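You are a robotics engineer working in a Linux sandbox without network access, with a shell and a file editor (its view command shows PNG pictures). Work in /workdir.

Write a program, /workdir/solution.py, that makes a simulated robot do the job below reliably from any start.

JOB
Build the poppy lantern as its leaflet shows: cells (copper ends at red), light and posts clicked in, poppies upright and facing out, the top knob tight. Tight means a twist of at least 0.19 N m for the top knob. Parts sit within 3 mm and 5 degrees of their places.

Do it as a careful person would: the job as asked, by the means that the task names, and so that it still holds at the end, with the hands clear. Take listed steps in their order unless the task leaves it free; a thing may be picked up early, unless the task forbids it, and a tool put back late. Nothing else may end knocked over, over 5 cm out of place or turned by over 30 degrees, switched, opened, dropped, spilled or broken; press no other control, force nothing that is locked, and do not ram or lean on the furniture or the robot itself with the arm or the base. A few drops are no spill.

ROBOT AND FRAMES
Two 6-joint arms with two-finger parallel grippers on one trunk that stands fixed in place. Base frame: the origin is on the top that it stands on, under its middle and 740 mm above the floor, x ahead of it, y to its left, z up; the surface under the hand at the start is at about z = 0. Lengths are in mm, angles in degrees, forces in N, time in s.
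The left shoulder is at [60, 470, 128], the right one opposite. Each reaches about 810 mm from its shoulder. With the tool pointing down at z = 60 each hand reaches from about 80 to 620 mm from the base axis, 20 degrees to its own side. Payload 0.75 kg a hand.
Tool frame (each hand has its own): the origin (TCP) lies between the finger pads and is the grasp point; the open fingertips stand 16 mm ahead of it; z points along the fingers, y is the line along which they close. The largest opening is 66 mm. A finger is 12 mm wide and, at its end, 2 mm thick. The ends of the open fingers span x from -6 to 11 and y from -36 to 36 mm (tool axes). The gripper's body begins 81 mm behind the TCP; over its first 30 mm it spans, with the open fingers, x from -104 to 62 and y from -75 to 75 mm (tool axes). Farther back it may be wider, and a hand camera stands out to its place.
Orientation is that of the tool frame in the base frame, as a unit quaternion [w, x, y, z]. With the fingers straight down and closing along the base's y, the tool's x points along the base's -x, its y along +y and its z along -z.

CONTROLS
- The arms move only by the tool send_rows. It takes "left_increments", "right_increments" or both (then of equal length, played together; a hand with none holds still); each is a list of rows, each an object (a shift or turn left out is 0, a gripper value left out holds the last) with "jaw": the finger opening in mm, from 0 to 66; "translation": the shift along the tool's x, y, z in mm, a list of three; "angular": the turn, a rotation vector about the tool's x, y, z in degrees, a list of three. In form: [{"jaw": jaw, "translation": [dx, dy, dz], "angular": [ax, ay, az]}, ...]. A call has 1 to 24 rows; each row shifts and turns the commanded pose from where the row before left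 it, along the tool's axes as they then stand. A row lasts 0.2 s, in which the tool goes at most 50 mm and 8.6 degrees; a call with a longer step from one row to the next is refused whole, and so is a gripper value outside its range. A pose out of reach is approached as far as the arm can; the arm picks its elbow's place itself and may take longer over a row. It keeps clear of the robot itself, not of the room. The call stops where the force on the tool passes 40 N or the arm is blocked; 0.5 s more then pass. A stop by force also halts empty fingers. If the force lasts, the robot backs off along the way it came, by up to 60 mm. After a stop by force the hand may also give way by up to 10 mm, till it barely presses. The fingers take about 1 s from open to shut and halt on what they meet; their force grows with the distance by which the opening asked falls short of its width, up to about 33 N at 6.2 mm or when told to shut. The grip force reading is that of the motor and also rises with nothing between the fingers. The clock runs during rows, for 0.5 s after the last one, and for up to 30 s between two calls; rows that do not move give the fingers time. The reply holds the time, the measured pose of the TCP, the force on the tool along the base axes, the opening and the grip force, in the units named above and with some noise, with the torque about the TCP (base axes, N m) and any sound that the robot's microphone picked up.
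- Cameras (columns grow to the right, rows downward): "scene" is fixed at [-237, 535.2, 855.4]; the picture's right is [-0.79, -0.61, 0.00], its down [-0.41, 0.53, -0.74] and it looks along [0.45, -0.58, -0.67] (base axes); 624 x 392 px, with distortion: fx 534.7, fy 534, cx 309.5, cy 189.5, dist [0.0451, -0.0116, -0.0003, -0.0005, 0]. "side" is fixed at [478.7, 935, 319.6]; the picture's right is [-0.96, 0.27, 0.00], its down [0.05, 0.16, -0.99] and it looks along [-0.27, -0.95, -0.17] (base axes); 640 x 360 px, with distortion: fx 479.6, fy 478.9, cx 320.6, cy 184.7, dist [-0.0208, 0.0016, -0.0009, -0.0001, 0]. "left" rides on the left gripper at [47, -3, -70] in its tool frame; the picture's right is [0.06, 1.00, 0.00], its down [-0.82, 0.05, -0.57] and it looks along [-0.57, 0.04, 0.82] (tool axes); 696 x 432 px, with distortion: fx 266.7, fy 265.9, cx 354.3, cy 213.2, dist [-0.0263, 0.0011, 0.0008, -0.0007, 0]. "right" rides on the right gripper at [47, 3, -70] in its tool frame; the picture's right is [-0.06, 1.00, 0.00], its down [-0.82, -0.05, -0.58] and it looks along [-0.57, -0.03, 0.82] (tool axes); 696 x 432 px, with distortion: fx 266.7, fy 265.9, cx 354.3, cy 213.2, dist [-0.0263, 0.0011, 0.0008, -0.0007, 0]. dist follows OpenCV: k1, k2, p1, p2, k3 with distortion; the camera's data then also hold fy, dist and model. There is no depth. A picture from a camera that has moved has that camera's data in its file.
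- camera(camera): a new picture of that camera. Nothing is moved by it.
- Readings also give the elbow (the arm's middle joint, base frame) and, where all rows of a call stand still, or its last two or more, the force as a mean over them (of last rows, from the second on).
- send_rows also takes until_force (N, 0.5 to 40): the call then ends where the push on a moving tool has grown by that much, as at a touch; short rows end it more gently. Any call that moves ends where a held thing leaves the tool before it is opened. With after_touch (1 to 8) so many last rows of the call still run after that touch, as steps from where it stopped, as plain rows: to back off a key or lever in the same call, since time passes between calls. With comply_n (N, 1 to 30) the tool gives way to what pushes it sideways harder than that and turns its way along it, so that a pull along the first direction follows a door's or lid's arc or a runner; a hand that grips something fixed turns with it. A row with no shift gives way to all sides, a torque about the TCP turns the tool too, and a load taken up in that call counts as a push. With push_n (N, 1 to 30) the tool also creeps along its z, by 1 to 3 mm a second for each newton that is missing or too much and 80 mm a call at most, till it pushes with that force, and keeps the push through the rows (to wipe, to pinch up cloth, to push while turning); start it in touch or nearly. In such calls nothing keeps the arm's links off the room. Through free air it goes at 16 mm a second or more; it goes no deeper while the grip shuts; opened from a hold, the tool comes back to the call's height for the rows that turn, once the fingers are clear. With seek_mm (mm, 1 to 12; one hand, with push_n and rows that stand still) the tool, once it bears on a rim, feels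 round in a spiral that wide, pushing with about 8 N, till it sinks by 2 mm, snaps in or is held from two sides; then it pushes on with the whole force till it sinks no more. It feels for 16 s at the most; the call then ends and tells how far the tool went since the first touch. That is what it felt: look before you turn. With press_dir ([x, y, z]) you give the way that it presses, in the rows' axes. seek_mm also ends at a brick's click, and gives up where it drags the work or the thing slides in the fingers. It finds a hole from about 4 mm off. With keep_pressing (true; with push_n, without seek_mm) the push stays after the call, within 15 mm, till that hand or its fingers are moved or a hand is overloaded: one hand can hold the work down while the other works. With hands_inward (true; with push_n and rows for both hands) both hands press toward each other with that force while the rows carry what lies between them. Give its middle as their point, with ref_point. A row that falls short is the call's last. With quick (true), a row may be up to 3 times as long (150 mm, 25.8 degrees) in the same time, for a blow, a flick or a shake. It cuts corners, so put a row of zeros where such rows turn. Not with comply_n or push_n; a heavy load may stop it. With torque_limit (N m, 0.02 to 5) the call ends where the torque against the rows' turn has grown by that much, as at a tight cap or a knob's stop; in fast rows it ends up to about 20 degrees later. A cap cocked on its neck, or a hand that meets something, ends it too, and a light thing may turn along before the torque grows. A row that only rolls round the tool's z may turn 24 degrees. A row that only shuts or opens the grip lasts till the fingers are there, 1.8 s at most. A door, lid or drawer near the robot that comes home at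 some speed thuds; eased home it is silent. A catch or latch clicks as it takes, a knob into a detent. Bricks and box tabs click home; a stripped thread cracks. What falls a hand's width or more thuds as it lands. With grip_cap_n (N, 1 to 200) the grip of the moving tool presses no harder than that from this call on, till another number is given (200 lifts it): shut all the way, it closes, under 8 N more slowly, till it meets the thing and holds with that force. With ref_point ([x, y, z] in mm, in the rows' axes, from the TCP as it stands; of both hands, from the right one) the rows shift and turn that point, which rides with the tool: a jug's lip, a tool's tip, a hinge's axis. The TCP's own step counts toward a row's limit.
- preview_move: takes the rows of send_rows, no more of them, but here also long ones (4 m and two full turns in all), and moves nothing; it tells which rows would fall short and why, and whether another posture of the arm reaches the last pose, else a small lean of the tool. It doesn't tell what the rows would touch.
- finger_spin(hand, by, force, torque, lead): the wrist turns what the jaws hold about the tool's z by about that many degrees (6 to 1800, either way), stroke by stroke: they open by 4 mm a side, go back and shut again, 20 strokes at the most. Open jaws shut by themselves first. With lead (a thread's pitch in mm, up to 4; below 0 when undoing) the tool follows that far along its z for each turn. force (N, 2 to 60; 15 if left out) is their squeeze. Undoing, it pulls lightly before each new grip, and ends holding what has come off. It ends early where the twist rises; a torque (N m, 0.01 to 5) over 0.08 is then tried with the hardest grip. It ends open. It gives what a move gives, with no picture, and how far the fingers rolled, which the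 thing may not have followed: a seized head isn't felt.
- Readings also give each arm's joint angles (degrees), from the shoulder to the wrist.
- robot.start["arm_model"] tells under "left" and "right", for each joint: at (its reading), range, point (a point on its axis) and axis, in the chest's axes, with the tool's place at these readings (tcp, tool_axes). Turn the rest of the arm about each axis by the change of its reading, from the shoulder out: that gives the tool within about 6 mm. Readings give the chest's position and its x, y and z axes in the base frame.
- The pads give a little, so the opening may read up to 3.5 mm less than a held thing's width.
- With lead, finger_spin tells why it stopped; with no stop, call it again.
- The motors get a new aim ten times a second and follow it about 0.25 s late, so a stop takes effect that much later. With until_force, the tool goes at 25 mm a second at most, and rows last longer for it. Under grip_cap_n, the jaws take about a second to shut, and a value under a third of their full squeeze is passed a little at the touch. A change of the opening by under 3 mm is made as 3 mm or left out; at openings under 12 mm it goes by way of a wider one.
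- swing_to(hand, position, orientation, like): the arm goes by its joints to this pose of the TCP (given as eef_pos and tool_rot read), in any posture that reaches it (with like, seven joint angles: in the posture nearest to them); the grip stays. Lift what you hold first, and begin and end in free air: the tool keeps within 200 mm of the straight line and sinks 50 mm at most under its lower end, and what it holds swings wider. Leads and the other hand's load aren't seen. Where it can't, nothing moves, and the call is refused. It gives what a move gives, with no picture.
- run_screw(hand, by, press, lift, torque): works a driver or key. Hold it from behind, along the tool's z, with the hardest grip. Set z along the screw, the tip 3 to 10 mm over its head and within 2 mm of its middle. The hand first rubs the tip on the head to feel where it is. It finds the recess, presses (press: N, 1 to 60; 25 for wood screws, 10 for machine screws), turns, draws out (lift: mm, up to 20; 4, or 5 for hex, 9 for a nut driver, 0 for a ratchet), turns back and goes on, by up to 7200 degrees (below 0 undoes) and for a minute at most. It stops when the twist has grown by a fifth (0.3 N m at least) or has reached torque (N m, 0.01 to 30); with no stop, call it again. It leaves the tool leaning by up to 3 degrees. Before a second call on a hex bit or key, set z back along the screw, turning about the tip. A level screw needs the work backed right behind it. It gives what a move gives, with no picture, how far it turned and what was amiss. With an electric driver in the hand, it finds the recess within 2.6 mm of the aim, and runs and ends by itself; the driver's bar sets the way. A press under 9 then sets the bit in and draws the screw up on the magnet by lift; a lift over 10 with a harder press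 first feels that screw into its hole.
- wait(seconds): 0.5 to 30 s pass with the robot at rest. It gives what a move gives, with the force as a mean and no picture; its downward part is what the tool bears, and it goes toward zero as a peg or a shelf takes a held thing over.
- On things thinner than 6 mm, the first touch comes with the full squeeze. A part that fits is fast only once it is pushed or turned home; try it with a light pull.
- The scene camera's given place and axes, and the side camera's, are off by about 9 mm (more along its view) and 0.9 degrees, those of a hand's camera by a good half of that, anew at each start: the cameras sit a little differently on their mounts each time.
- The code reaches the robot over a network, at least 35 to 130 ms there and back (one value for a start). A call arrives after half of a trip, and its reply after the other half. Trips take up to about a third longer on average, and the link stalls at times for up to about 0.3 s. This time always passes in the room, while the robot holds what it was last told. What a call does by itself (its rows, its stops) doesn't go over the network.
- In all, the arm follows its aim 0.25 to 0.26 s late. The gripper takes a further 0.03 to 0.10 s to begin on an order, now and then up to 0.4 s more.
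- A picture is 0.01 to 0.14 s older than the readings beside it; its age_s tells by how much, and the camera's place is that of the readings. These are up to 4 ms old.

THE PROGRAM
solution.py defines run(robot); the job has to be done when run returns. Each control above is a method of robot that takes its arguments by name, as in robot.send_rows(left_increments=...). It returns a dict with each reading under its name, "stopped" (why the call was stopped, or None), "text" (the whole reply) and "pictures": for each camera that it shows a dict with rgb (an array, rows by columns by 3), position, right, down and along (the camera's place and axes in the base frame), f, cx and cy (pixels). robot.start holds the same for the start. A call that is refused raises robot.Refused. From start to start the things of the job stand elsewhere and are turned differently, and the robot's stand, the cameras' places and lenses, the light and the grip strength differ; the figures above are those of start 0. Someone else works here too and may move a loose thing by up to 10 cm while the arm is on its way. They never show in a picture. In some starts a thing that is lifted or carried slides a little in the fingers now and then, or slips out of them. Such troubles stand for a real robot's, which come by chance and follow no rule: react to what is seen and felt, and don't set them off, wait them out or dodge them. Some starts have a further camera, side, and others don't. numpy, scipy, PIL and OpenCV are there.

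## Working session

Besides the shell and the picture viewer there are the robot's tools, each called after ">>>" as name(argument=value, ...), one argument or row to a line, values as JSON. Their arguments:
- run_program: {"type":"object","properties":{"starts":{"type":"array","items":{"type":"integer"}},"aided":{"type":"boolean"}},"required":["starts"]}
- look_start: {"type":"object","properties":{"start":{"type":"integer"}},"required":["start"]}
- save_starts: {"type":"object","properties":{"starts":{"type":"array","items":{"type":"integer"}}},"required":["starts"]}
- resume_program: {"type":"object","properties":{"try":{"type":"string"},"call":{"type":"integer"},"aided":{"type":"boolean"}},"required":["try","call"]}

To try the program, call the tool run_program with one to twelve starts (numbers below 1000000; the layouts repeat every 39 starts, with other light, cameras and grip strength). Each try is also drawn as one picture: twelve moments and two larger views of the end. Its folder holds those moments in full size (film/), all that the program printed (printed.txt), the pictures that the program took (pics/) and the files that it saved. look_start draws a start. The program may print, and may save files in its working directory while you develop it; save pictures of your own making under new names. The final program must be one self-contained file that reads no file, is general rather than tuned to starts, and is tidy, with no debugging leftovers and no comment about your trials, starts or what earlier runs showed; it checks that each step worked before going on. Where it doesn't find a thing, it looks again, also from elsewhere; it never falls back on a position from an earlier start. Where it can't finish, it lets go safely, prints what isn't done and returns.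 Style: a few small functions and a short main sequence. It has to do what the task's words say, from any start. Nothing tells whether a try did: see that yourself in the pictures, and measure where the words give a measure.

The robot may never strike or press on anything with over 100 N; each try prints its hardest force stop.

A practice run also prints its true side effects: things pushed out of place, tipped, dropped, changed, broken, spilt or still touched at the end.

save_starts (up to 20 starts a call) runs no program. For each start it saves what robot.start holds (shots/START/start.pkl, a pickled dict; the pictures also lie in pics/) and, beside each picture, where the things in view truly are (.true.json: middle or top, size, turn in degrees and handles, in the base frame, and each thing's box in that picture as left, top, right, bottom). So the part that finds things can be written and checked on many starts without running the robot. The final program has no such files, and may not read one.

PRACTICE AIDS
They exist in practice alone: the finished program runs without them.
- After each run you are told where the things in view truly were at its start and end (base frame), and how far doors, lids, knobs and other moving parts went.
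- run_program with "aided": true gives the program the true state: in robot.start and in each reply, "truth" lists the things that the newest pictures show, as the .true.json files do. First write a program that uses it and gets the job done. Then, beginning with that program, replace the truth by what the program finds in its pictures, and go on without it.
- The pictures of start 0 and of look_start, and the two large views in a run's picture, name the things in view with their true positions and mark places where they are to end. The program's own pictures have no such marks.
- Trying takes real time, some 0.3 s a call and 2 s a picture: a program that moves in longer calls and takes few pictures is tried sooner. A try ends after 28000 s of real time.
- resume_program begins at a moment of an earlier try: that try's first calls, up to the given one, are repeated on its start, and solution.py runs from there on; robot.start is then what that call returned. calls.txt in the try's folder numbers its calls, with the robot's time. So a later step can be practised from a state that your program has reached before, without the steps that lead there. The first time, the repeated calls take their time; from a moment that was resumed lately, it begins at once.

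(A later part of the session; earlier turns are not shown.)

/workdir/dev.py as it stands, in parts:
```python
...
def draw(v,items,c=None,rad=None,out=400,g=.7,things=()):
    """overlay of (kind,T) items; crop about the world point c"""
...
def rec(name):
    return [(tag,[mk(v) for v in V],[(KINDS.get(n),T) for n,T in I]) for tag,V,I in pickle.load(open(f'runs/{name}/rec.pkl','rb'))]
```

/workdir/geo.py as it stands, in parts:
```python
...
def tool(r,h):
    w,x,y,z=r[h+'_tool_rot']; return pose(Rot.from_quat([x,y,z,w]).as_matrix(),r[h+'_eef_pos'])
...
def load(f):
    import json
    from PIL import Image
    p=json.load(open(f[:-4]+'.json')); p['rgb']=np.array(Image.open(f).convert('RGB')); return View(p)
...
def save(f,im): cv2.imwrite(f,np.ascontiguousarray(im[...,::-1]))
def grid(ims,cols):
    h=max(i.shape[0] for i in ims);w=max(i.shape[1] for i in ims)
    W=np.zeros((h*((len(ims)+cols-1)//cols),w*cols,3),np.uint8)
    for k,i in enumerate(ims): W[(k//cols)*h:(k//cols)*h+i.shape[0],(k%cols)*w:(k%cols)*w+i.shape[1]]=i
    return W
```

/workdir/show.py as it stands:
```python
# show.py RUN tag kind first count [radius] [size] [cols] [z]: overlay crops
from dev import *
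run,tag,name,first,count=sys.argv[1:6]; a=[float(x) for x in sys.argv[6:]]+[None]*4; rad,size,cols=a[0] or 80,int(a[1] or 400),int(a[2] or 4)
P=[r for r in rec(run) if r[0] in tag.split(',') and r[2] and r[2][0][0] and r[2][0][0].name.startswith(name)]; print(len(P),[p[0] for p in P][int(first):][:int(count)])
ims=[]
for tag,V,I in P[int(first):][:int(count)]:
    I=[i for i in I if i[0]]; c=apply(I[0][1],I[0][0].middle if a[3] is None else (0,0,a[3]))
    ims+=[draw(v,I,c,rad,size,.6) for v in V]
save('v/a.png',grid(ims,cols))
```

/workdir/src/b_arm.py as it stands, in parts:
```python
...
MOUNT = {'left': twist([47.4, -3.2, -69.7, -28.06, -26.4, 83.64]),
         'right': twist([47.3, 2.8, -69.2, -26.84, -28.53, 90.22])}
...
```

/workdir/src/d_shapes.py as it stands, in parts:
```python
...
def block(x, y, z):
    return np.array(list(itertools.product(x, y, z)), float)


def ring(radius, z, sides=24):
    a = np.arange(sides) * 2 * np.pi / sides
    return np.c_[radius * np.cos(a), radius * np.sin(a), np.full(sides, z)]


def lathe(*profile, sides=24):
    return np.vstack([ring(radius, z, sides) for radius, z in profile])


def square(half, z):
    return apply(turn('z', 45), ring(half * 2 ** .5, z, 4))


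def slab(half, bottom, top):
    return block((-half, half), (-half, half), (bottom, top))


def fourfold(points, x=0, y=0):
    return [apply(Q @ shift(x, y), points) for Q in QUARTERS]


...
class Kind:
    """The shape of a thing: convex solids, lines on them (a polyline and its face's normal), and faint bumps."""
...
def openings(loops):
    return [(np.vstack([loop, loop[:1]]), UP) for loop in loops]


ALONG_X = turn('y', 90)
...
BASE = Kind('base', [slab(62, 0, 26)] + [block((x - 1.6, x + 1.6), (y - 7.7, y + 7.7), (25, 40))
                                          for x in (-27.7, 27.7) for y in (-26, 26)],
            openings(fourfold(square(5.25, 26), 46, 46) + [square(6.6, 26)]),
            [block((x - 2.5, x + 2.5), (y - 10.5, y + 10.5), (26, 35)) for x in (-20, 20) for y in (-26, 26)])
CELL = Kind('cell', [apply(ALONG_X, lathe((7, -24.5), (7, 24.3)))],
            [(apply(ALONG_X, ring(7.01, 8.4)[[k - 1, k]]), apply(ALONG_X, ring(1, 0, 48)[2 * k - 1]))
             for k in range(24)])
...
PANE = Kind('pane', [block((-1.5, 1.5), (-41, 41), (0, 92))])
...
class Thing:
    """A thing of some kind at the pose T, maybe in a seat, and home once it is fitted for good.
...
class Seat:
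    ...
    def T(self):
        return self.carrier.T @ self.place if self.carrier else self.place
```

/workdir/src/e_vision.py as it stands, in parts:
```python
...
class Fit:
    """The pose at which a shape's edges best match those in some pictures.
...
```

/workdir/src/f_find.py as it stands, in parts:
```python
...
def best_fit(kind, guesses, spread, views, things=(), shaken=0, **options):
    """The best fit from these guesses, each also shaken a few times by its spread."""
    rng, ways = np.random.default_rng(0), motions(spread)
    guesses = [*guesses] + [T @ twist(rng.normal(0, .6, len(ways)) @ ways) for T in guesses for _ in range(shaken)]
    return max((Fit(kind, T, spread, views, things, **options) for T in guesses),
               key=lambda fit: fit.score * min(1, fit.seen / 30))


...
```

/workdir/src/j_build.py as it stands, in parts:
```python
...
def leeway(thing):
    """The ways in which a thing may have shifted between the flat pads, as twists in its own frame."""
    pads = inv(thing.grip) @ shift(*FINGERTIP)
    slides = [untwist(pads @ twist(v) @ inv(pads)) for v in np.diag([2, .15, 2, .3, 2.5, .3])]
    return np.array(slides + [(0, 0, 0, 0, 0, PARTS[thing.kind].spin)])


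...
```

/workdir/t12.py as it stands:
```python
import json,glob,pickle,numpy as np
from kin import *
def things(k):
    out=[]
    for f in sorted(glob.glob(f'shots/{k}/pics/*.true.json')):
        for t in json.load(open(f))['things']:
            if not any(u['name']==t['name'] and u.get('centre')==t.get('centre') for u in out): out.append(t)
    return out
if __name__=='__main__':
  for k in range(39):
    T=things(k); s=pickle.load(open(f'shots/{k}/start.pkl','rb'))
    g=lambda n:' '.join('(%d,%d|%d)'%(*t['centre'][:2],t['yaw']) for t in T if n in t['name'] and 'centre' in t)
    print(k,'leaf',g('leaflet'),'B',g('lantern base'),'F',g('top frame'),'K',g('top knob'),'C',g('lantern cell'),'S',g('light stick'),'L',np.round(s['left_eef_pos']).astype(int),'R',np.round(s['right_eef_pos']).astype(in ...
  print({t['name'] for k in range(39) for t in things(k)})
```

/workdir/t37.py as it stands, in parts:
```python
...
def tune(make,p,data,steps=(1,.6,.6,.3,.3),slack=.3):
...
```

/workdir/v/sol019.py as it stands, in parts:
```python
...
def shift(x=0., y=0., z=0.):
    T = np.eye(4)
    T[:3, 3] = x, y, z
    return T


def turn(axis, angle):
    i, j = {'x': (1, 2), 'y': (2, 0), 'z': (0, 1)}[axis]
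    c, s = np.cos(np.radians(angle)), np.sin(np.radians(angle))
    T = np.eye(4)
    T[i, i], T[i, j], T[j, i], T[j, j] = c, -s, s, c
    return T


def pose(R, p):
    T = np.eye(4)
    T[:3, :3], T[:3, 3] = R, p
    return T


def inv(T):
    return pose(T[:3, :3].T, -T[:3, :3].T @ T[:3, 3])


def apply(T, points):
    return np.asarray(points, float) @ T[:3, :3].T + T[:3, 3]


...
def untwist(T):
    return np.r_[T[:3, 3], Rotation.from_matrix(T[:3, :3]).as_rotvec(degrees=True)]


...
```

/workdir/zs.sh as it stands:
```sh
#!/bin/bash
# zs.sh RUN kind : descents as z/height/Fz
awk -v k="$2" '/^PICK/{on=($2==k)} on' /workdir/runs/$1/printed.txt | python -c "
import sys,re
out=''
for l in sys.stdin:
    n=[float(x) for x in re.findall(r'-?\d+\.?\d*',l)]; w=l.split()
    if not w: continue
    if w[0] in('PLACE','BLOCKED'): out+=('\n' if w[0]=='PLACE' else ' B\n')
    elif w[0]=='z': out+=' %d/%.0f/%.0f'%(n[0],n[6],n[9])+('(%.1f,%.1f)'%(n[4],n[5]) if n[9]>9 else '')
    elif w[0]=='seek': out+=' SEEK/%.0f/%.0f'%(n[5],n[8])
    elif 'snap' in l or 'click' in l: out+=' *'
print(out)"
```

View /workdir/v/a.png

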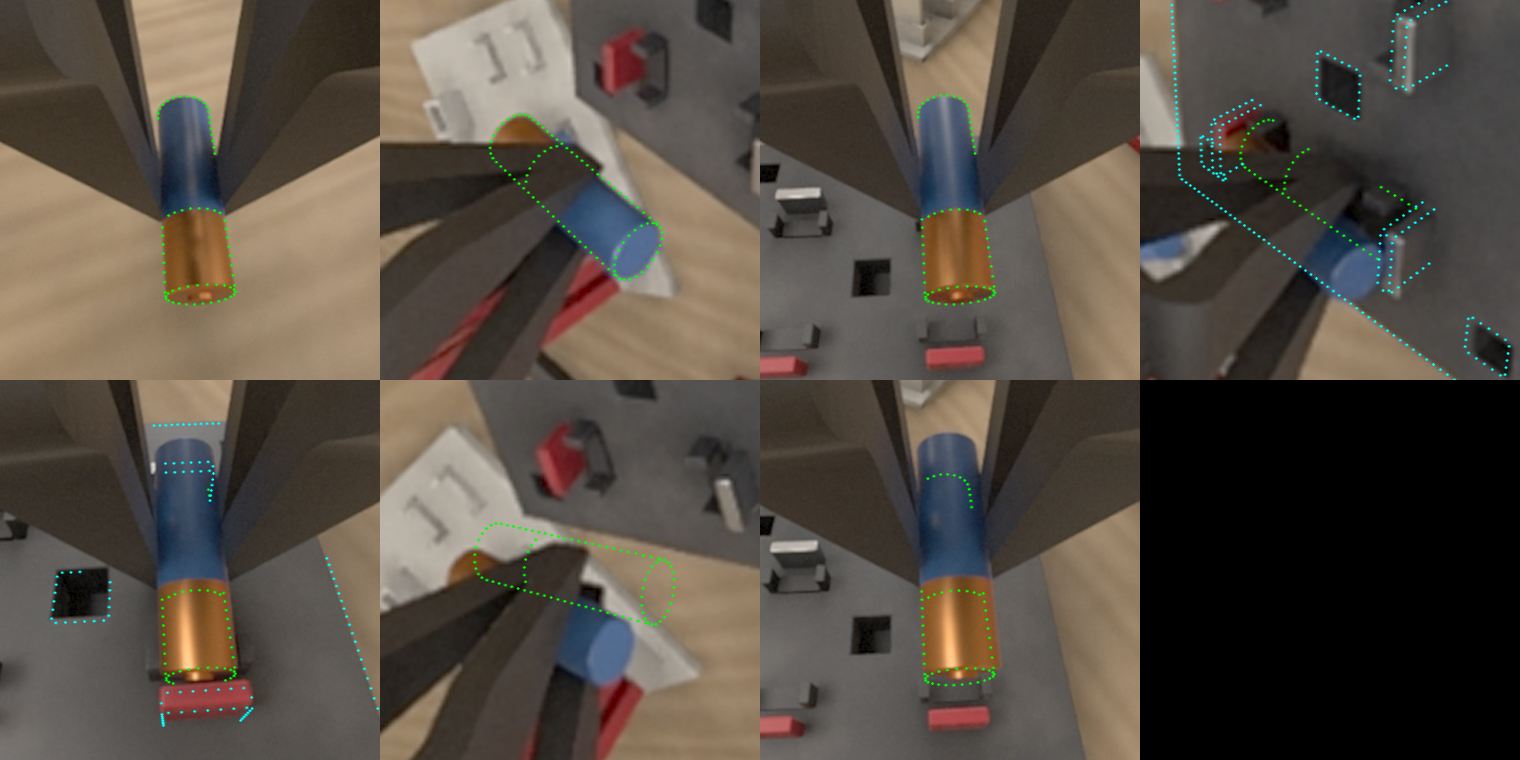

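```bash
cd /workdir && cat > t43.py <<'P'
from dev import *
ims=[]
for run in '024_start9','024_start2','024_start12':
    R=rec(run)
    for tag,V,I in R:
        if tag=='placed' and I[0][0] is CELL:
            B=I[1][1]; f=best_fit(CELL,[I[0][1]],(1,1,1,.01,2,2),V,[]); print(run,'placed',round(f.score,2),untwist(inv(B)@f.T))
    tag,V,I=[r for r in R if r[0]=='blocked'][0]; T=I[0][1]; B=I[1][1]
    fb=best_fit(BASE,[B],(2,2,1,.4,.4,2),V,[],shaken=4)
    f=best_fit(CELL,[T@shift(x,0,z)@turn('y',a) for x in(-3,0,3) for z in (3,6,9,12) for a in (-20,-10,0,10,20)],(2,1,2,.01,4,1),V,[])
    print(run,'base',untwist(inv(B)@fb.T),'cell',round(f.score,2),untwist(inv(fb.T)@f.T), 'assumed',untwist(inv(fb.T)@T))
    ims+=[draw(v,[(CELL,f.T),(BASE,fb.T)],f.T[:3,3],42,500,.55) for v in V]
save('v/a.png',grid(ims[::2]+ims[1::2],3))
P
OMP_NUM_THREADS=1 python t43.py
```

```text
024_start9 base [-0.91  0.11  0.1  -0.08  0.02  0.4 ] cell 0.54 [-0.83 25.93 40.93  0.07 11.37 -0.76] assumed [-1.75 26.05 30.47  0.07  0.58 -0.37]
024_start2 placed 0.64 [ -0.25 -25.88  35.59  -1.69   0.66  -0.3 ]
024_start2 base [-0.11 -0.11  0.1   0.03  0.01 -0.05] cell 0.65 [ 0.01 26.13 42.16  0.    9.22 -0.37] assumed [-2.56 26.18 30.91  0.03  0.85 -0.05]
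024_start12 placed 0.65 [ -0.39 -26.27  34.69  -1.55   1.98  -0.17]
024_start12 base [-0.08  0.01  0.23  0.24 -0.01  0.08] cell 0.6 [-0.54 26.21 40.47  0.02 12.66 -0.66] assumed [-2.54 25.84 31.1  -0.02  0.58 -0.49]
```

View /workdir/v/a.png

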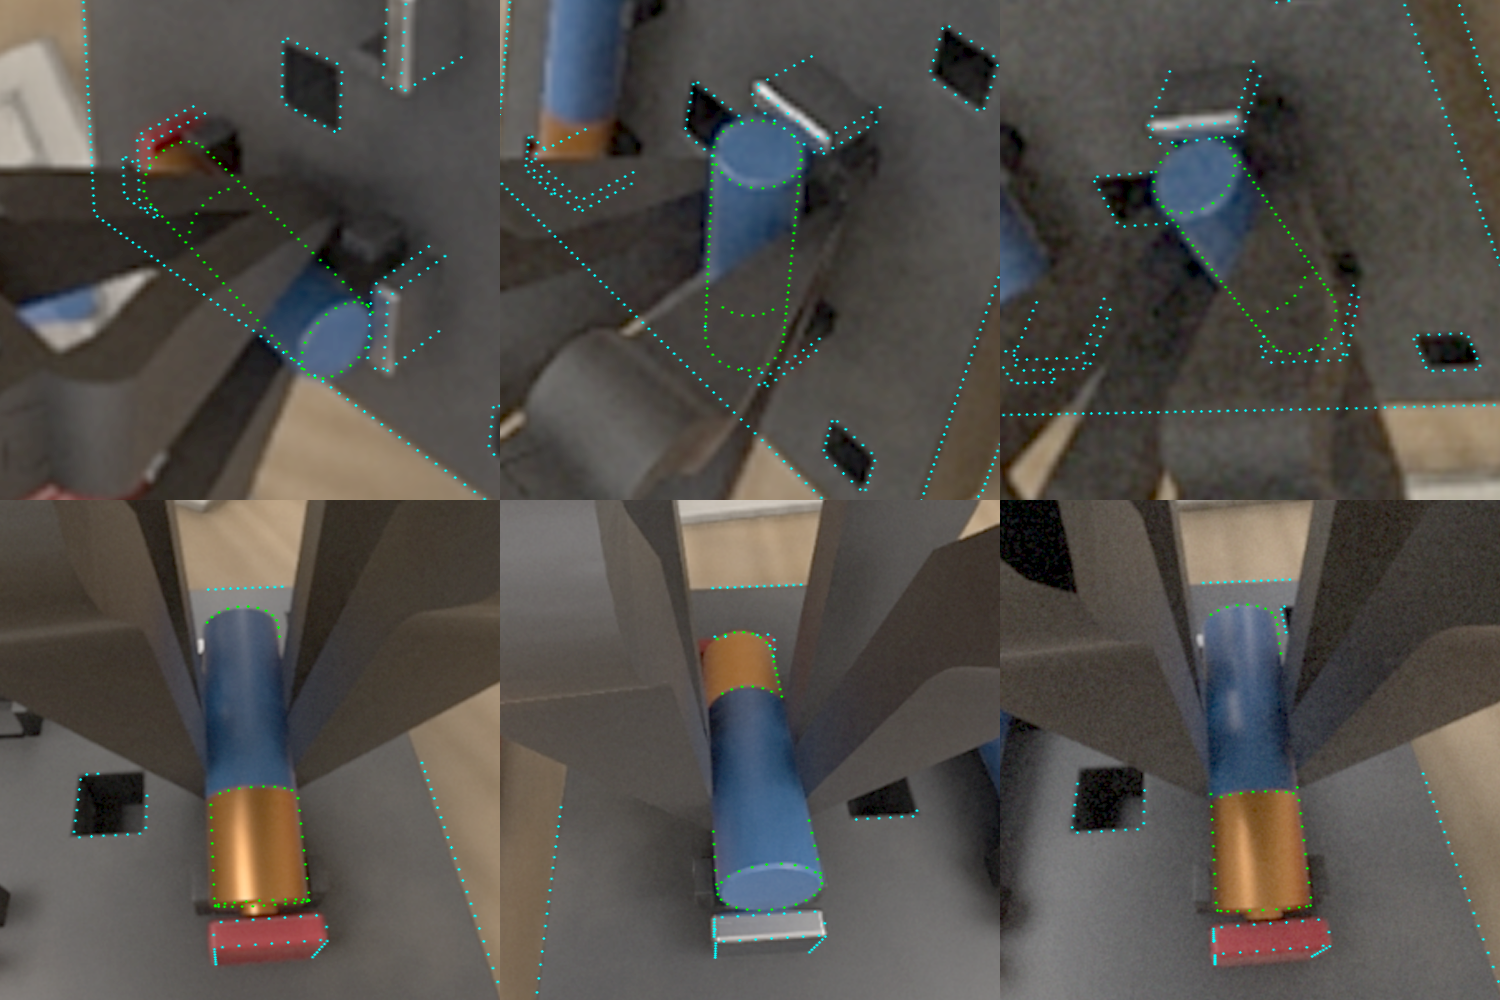

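```bash
cd /workdir && cat > t44.py <<'P'
from t37 import *
D=[]
for run in '024_start1','024_start4','024_start5','024_start13','024_start6':
    R=rec(run)
    P=[r for r in R if r[0]=='placed' and r[2][0][0] is CELL]
    if len(P)>1: D.append([P[1][1],[],P[1][2][1][1]])
    S=[r for r in R if r[0]=='sight' and len(r[2])==3]
    if S: D.append([S[0][1],[],S[0][2][0][1]])
print(len(D))
def mk_(p):
    cells=[apply(shift(0,y,p[8])@ALONG_X,s) for y in(-26,26) for s in (lathe((7,p[0]),(7,p[1])),lathe((p[9],p[1]-1),(p[9],p[2]),sides=12))]
    con=[block(x,(y-7.7,y+7.7),(25,p[7])) for x in((p[3],p[4]),(p[5],p[6])) for y in(-26,26)]
    return Kind('b',[slab(62,0,26)]+con+cells,BASE.lines,step=1.5)
K=tune(mk_,[-24.8,24,25.5,-29.3,-26.1,26.1,29.3,40,36,2.5],D,(.6,.6,.3,.3,.2))
ims=[]
for d in D[:4]:
    for v in d[0][-1:]:
        for x in(-26,26):
            ims.append(draw(v,[(K,d[2])],apply(d[2],(x,26,36)),17,400,.55))
save('v/a.png',grid(ims,4))
P
OMP_NUM_THREADS=1 python t44.py
```

```text
10
[-24.8  24.   25.5 -29.3 -26.1  26.1  29.3  40.   36.    2.5] 0.6575920520864081
[-25.1  23.7  26.1 -29.5 -26.2  26.1  29.6  38.8  35.7   3.3] 0.6756111862889332
```

View /workdir/v/a.png

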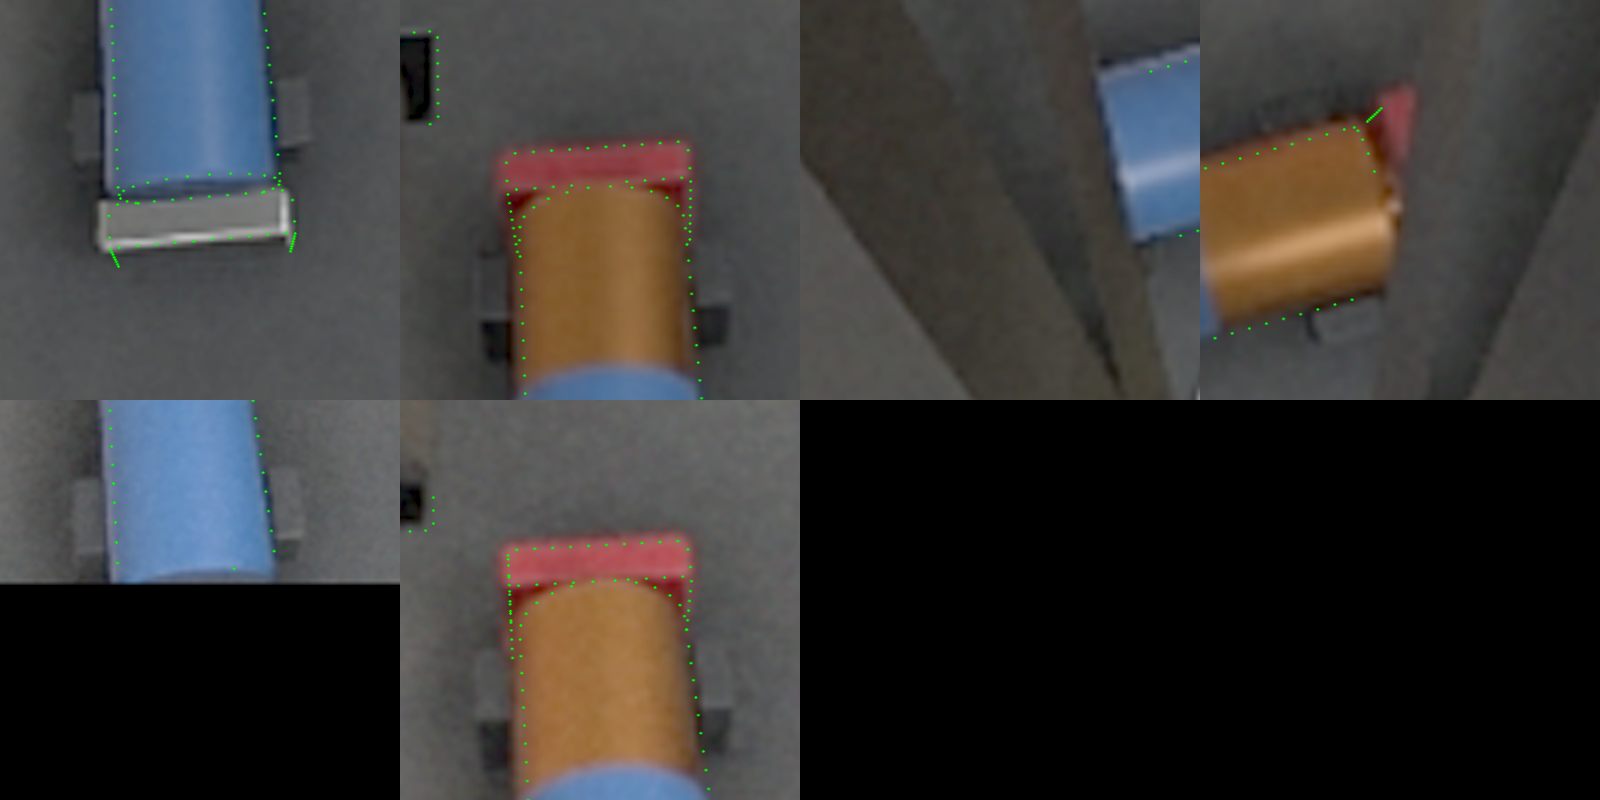

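```bash
cd /workdir && cat > t45.py <<'P'
from dev import *
import re
for run in sorted(glob.glob('runs/019*')+glob.glob('runs/024*')):
    try: R=rec(run[5:])
    except Exception: continue
    S=pickle.load(open(run+'/states.pkl','rb')); 
    if not S: continue
    B=[t['T'] for t in S[min(S)]['things'] if t['kind']=='base'][0]
    on=False; out=''; first=False
    for l in open(run+'/printed.txt'):
        w=l.split(); n=[float(x) for x in re.findall(r'-?\d+\.?\d*',l)]
        if not w: continue
        if w[0]=='PICK': on=w[1]=='cell'; first=True
        if not on or not first: continue
        if w[0]=='PLACE': out=run[5:]+' '
        if w[0]=='z':
            d=B[:3,:3].T@n[4:7]; f=B[:3,:3].T@n[7:10]; out+=' %.0f:%.0f(%+.1f)'%(n[6],n[9],d[0])
        if 'snap' in l: out+=' *'
        if w[0] in('BLOCKED','open'): print(out,w[0]); first=False
P
python t45.py
```

```text
019_start13  12:4(-0.5) 9:4(-0.7) 6:4(-0.1) 5:7(+0.2) 4:10(-0.1) 1:10(-0.0) * -1:14(-0.0) open
019_start13  12:5(-0.2) 8:4(-0.3) 6:5(-0.1) 4:7(-0.5) 3:10(-0.5) * -1:9(-0.8) open
019_start3  12:6(+0.6) 9:5(+0.4) 6:6(+0.4) 5:9(+0.6) 1:10(+0.7) * 0:15(+0.9) open
019_start3  12:3(-0.3) 10:8(+0.5) 8:9(+0.0) 5:8(-0.3) 2:10(-0.5) 2:18(-0.4) 1:20(-0.3) * -3:20(+0.4) open
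019_start4  12:5(-0.2) 8:5(-0.0) 7:6(-0.7) 6:8(-0.5) 4:12(-0.6) 3:14(-0.7) * 1:16(-0.7) open
019_start4  11:4(-0.0) 8:3(-0.3) 6:6(-0.5) 4:8(-0.7) 3:11(-0.5) * -0:11(-0.5) open
019_start6  12:4(-0.5) 9:4(-0.4) 6:6(-0.4) 5:8(-0.6) 4:10(-0.5) * 0:10(-0.4) open
019_start6  12:4(+0.0) 9:5(+0.2) 6:4(+0.3) 5:7(-0.4) 3:6(-0.2) 2:9(-0.2) * -1:11(-0.5) open
024_start1  12:6(-0.6) 10:5(-0.7) 7:5(-1.1) 5:10(-1.3) 2:10(-1.4) * 0:16(-1.2) open
024_start1  11:5(-0.2) 8:5(-0.8) 5:6(-0.1) 4:8(-0.1) 2:12(-0.1) * -1:10(-0.0) open
024_start10  12:4(+0.2) 9:4(+0.2) 6:5(-0.2) 5:8(-0.1) 4:10(+0.1) 1:10(-0.1) * -1:11(+0.0) open
024_start10  11:3(+0.2) 8:4(+0.3) 6:6(-0.0) 5:9(-0.0) 3:11(-0.0) * -1:10(-0.2) open
024_start12  12:4(-0.7) 9:5(-0.6) 7:5(-0.8) 6:9(-1.0) 4:12(-1.0) * 1:9(-1.2) open
024_start12  11:4(-0.5) 9:7(-0.3) 8:9(+0.0) 5:10(+0.2) 3:11(+0.3) 2:13(+0.2) 2:21(+0.2) 2:23(+0.2) 1:23(-0.6) -1:25(-1.3) -5:28(-2.7) BLOCKED
024_start13  13:4(+0.2) 10:4(+0.5) 6:5(+0.4) 5:7(+0.0) 4:9(+0.2) * 1:10(+0.2) open
024_start13  12:3(+0.0) 8:3(-0.5) 5:5(-0.2) 4:6(-0.3) 3:10(-0.1) * -1:11(-0.3) open
024_start2  12:4(-0.6) 9:6(-0.1) 8:9(-0.0) 3:4(+0.4) 2:7(+0.4) 2:10(+0.5) 1:17(+0.4) * -3:14(-0.3) open
024_start2  12:4(+0.0) 9:6(-0.4) 8:9(-0.2) 5:9(-0.1) 4:12(+0.4) 3:13(+0.0) 2:17(-0.2) 1:18(-0.8) -1:18(-1.8) -2:19(-1.9) -5:20(-2.6) BLOCKED
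024_start4  13:5(-1.1) 9:5(-1.0) 7:5(-0.6) 5:8(-0.5) 3:9(-0.6) * -0:11(-0.7) open
024_start4  12:4(-0.0) 8:5(+0.1) 6:5(-0.2) 4:6(-0.1) 3:10(-0.1) 0:10(-0.0) * -2:12(-0.1) open
024_start5  12:4(+0.5) 11:8(+0.3) 6:4(-1.2) 5:8(-1.3) 4:10(-1.3) * 1:10(-1.4) open
024_start5  12:4(+0.4) 8:4(+0.5) 5:4(+0.1) 4:7(+0.3) 3:11(+0.2) * -0:9(+0.0) open
024_start6  12:5(+1.2) 11:6(+1.3) 8:8(+0.5) 5:8(-0.1) 4:10(-0.3) 3:14(-0.3) 1:15(+0.1) * -2:15(-0.1) open
024_start6  11:4(+1.2) 10:8(+0.9) 9:8(+0.7) 7:8(+0.2) 5:13(+0.0) 2:14(-0.6) 2:15(-0.6) -1:15(-0.4) * -3:16(-0.4) open
024_start9  12:5(-0.5) 9:5(-0.6) 8:8(-0.9) 6:10(-1.0) 2:8(-0.8) 2:13(-0.7) 1:20(-0.8) 0:20(-1.4) -2:21(-2.4) -6:21(-2.7) BLOCKED
```

```bash
cd /workdir && cat > t46.py <<'P'
from t37 import *
runs=[r[5:] for r in sorted(glob.glob('runs/024*')) if r[-2:]!='t7']
RR={r:rec(r) for r in runs}
if sys.argv[1]=='cell':
    D=[]
    for r in runs:
        D+=[[V,[],I[0][1]] for tag,V,I in RR[r] if tag=='grip' and I[0][0] is CELL and len(V)==2][:1]
        D+=[[V,[],I[0][1]] for tag,V,I in RR[r] if tag=='pick' and I[0][0] is CELL][:1]
    def mk_(p): return Kind('c',[apply(ALONG_X,lathe((p[0]-p[6],p[1]),(p[0],p[1]+p[6]),(p[0],p[2]))),apply(ALONG_X,lathe((p[3],p[2]-1),(p[3],p[4]),sides=12))],
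            [(apply(ALONG_X, ring(p[0]+.01, p[5])[[k - 1, k]]), apply(ALONG_X, ring(1, 0, 48)[2 * k - 1])) for k in range(24)],step=1.5)
    K=tune(mk_,[7.1,-24.5,24.3,2.8,25.8,8.4,.05],D,(.4,.4,.2,.2,.1,.1),.15)
    save('v/a.png',grid([draw(v,[(K,d[2])],d[2][:3,3],33,400,.55) for d in D[:8:2] for v in d[0]],4))
else:
    D=[]
    for r in runs: D+=[[V,[],I[0][1]] for tag,V,I in RR[r] if tag=='sight' and len(I)==1][:1]
    def mk_(p): return Kind('b',[slab(p[0],p[9],p[1])]+[block((s*p[2],s*p[3]),(y-p[4],y+p[4]),(25,p[5])) for s in(-1,1) for y in(-26,26)],openings(fourfold(square(p[6],p[1]),p[8],p[8])+[square(p[7],p[1])]))
    K=tune(mk_,[62,26,26.1,29.4,7.7,39.3,5.25,6.6,46,0],D,(.5,.5,.3,.3,.15),.3)
P
OMP_NUM_THREADS=1 python t46.py cell & OMP_NUM_THREADS=1 python t46.py base; wait
```

```text
[  7.1  -24.5   24.3    2.8   25.8    8.4    0.05] 0.6501894516216473
[  7.   -24.6   24.6    2.7   25.6    8.4    0.75] 0.6712689633150498
[62.   26.   26.1  29.4   7.7  39.3   5.25  6.6  46.    0.  ] 0.7044124836929327
[62.   26.5  25.95 29.4   7.7  39.3   5.25  6.75 46.    1.  ] 0.7147690926510202
```

View /workdir/v/a.png

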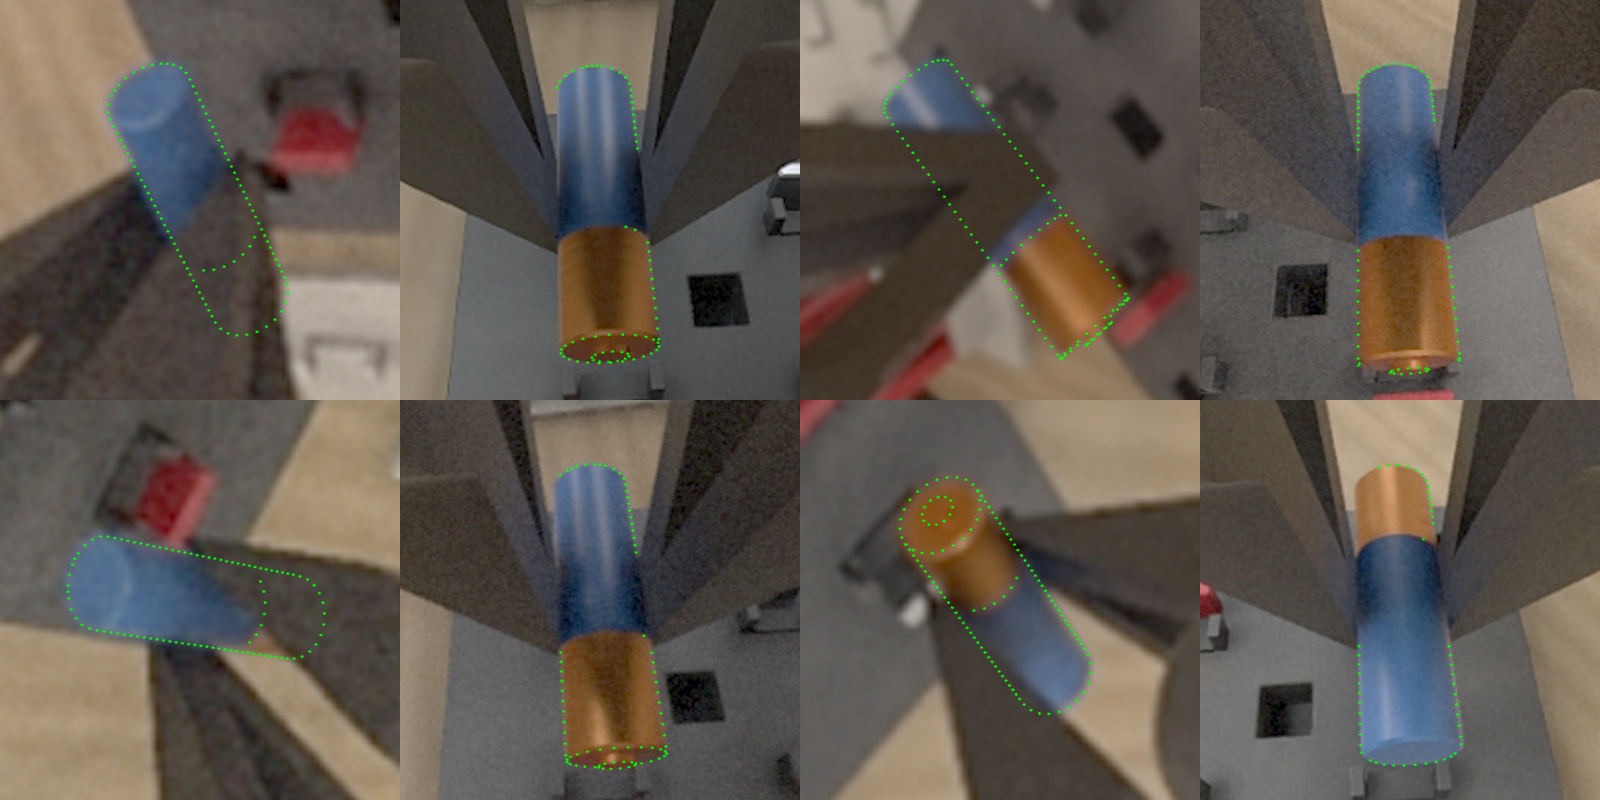

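```bash
cd /workdir; ./zs.sh 024_start13 pane | cut -c1-330 | head -6; awk '/^PICK pane/{c++} c==2' runs/024_start13/printed.txt | head -34 | cut -c1-150;  python show.py 024_start13 grip,blocked pane 2 4 75 400 4
```

```text
 101/102/5 98/97/6 95/92/6 92/88/5 89/85/6 86/81/4 76/70/5 66/59/5 56/50/4 46/40/4 36/32/5 26/21/4 16/12/4 6/6/4 3/2/4 0/1/8 -2/1/12(0.7,-0.1)
 101/101/5 98/96/5 95/91/6 92/87/4 89/84/6 86/82/6 76/73/5 66/61/7 56/48/5 46/40/4 36/31/6 26/21/4 16/14/7 6/7/7 3/4/7 0/2/8 -2/-0/7 -5/-3/5 -8/-3/9 -11/-7/7 B
 101/100/6 98/96/4 95/93/6 92/93/14(3.4,-0.4) B
 101/102/5 98/100/14(1.6,-0.7) B

PICK pane left lean 2.47 True call 331
 locate rack 0.55 557.58 [3.54 0.55 3.35 -0.12 -0.56 0.1 ]
 wide 0.64 653.5 [4.46 -1.36 -0.09 0.45 1.9 -0.14]
 locate pane 0.71 119.31 [-0.81 0.34 0.45 0.03 0.19 0.01]
 settle [-1.38 0.02 -2.57] [-0.14 -0.08 0.63 -0.12 -0.81 -0.13]
 settle [-0.89 -1.38 -0.12] [-0.07 0.06 -0.04 -0.29 -0.19 0.19]
 settle [0.32 0.3 -1.25] [0.14 0.14 0.09 -0.11 -0.13 0.06]
 locate pane 0.68 215.94 [0.31 0.19 0.22 0.01 -0.31 0.08]
 down [0.1 -0.13 0.02] [0.13 0.75 1.83] F [0.5 -1.5 4.9] w 17.0 0.1
 shut [0.08 -0.29 0.01] [0.62 0.64 0.94] F [-0.1 -1.4 7.2] w 2.1 32.6
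 up [0.46 -0.09 0.16] [0.73 2.26 0.81] F [-0.1 -1.6 -7.1] w 2.1 32.7
 grip 0.62 97.48 [-0.25 0.22 -5.59 -0.49 0. -0.18]
 fine 0.63 104.42 [-0.49 0.22 -5.65 -0.5 -0.09 -0.25]
PLACE lean 1.03 True call 344
 locate base 0.71 1088.28 [0.14 0.37 -0.1 -0.17 0. -0.1 ]
 anchor right 0.72 634.53 [-0.27 -0.17 -0.19 -0.01 -0.28 0.17]
 anchor left 0.7 461.72 [0.28 0.18 0.18 -0.11 0.29 -0.18]
 grip 0.54 194.93 [1.31 -0.62 -0.94 0.08 -0.82 0.28]
 slid? 0.59 204.97 [1.44 -0.59 -2.35 2.32 -0.95 0.04]
 fine 0.6 206.0 [1.59 -0.33 -2.13 2.47 -1.11 0.01]
 settle [-1.81 -0.27 -2.32] [-0. -0.21 0.79 -0.35 -0.62 0.04]
 settle [-0.77 -0.16 -0.59] [-0.04 -0.13 0.33 -0.09 -0.27 -0.08]
 settle [-0.23 0.12 0.03] [0. -0. -0.01 -0.04 0.04 0.06]
 z 101.5 [0.2 -0.12 0.04] [0.64 -0.12 101.31] F [1.8 -4. 5.2] w 2.1 33.4
 z 98.5 [0.46 -0.09 0.03] [1.12 -0.11 96.15] F [1.7 -5.7 5.2] w 2.1 32.4
 z 95.5 [0.57 -0.13 0.09] [1.11 -0.31 91.47] F [2.4 -8.6 5.8] w 2.1 33.0
 z 92.5 [0.72 -0.06 -0.06] [1.38 -0.43 87.38] F [2.7 -8.6 4.1] w 2.1 32.9
 z 89.5 [0.71 -0.06 0.02] [1.28 -0.47 84.38] F [2.8 -10.7 6.4] w 2.1 33.0
 z 86.5 [0.57 -0.13 -0.01] [1.95 -1.12 81.95] F [3.1 -12.9 6.5] w 2.1 32.8
 z 76.5 [0.61 -0.03 0. ] [1.41 -1.85 73.32] F [2.4 -10.3 5.4] w 2.1 33.5
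 z 66.5 [0.76 0.04 0.02] [1.73 -2.39 60.63] F [4. -15.5 6.8] w 2.1 32.8
 z 56.5 [0.67 -0.19 0.24] [1.65 -2.77 48.24] F [5.1 -19.7 4.8] w 2.1 33.3
 z 46.5 [0.56 -0.15 0.25] [1.28 -2.5 39.52] F [4.6 -19. 4.5] w 2.1 33.0
 z 36.5 [0.45 -0.1 0.51] [1.57 -2.23 30.6 ] F [5.1 -19.7 5.9] w 2.1 32.9
18 ['grip', 'grip', 'blocked', 'grip']
```

View /workdir/v/a.png

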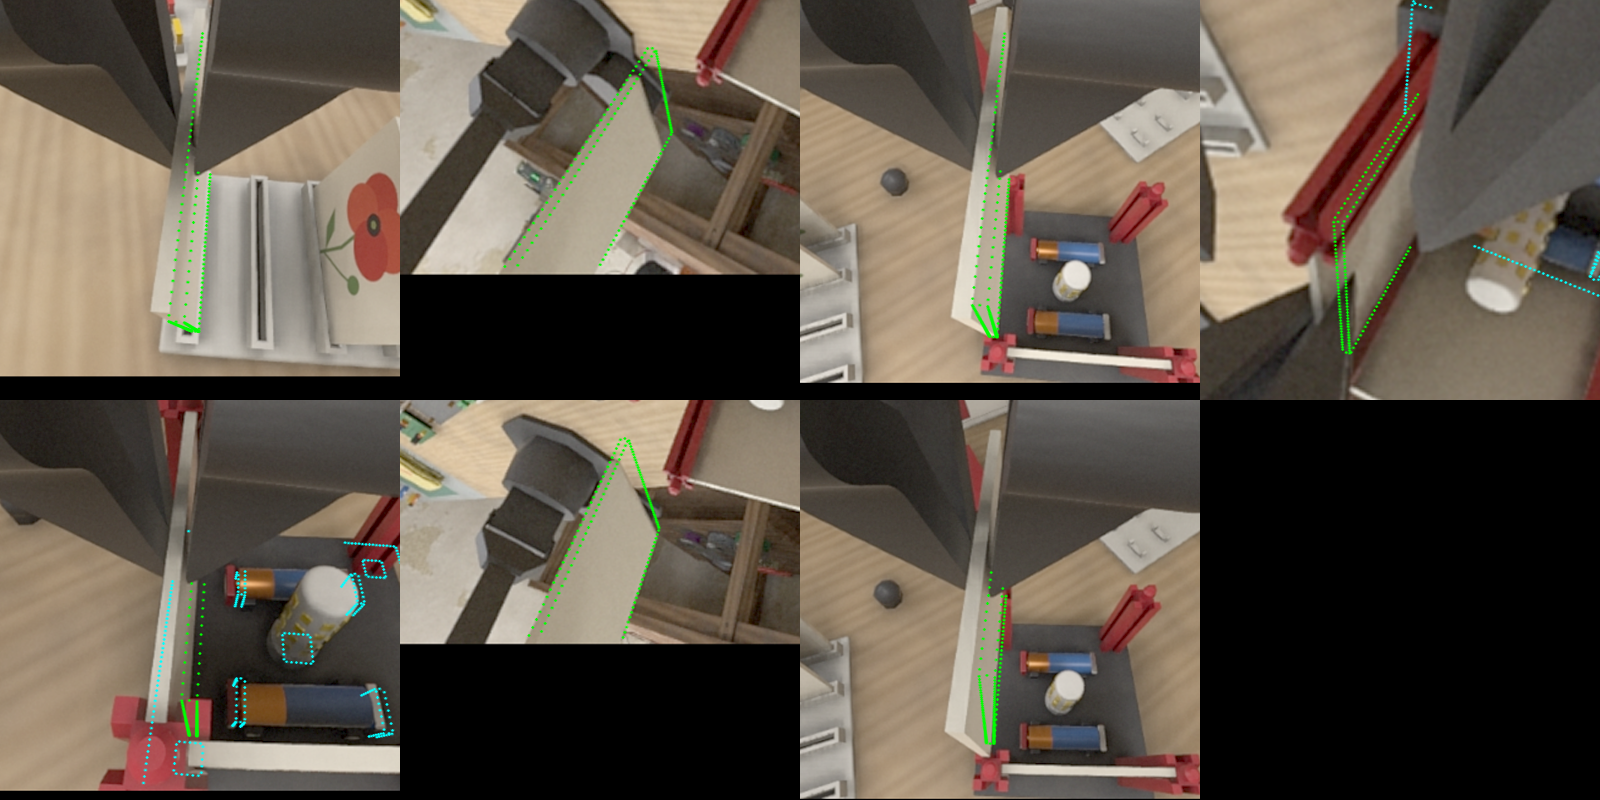

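```bash
cd /workdir && cat > t47.py <<'P'
from dev import *
run=sys.argv[1]; R=rec(run); ims=[]
G=[r for r in R if r[0]=='grip' and r[2][0][0] is PANE and len(r[1])==1]
for tag,V,I in G[:int(sys.argv[2])]:
    v=V[0]; T=I[0][1]; g=inv(v.tool)@T; print(v.arm.hand,'mount',untwist(inv(MOUNT[v.arm.hand])@v.arm.mount), 'cam',v.arm.mount[:3,3])
    ax=g[:3,0]*np.sign(g[1,0]); Rr=Rotation.align_vectors([[0,1,0]],[ax])[0].as_matrix(); g=shift(3,0,10)@pose(Rr,[0,0,0])@shift(-3,0,-10)@g; g[1,3]=0
    res=[]
    for y in np.arange(-4,4.1,1):
      for z in (0,-3,-6):
        th=Thing(PANE,T); th.grip=shift(y=y,z=z)@g; f=Fit(PANE,v.tool@th.grip,leeway(th),V,[],slack=.15); f=Fit(PANE,f.T,np.full(6,.6),V,[],(2.5,2.5),.15)
        Gq=inv(v.tool)@f.T; ax=Gq[:3,0]*np.sign(Gq[1,0]); yy=-(ax@(np.array([3,0,10])-Gq[:3,3]))/ax[1]; res.append((f.score,f.seen,yy,57*ax[0],57*ax[2],Gq[0,3],Gq[2,3],f.T))
    res.sort(key=lambda r:-r[0])
    for r in res[:12:3]: print('  ',np.array(r[:7]))
    ims.append(draw(v,[(PANE,res[0][-1]),(v.fingers,v.tool)],apply(v.tool,(10,0,10)),50,700,.55))
save('v/a.png',grid(ims,2))
P
OMP_NUM_THREADS=1 python t47.py 024_start13 2
```

```text
left mount [-3.98 -1.4  -0.43 -0.23 -0.22 -0.07] cam [ 48.56  -7.26 -69.25]
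   [  0.75 135.61   0.58  -0.17  -0.01   4.46  79.92]
   [  0.7  127.64   0.81   0.09   0.09   7.49  81.89]
   [  0.67 105.33  -2.27   0.06  -0.04   7.61  80.97]
   [  0.66 100.8   -2.86  -0.01  -0.4    7.54  74.29]
left mount [-3.98 -1.4  -0.43 -0.23 -0.22 -0.07] cam [ 48.56  -7.26 -69.25]
   [ 0.69 82.21 -2.84 -0.26 -1.45  4.65 89.8 ]
   [  0.63 106.48  -0.75  -0.24  -0.13   4.3   93.56]
   [  0.63 106.39  -0.94  -0.27  -0.23   4.32  91.76]
   [ 0.61 99.53 -0.35 -0.23  0.04  4.25 97.23]
```

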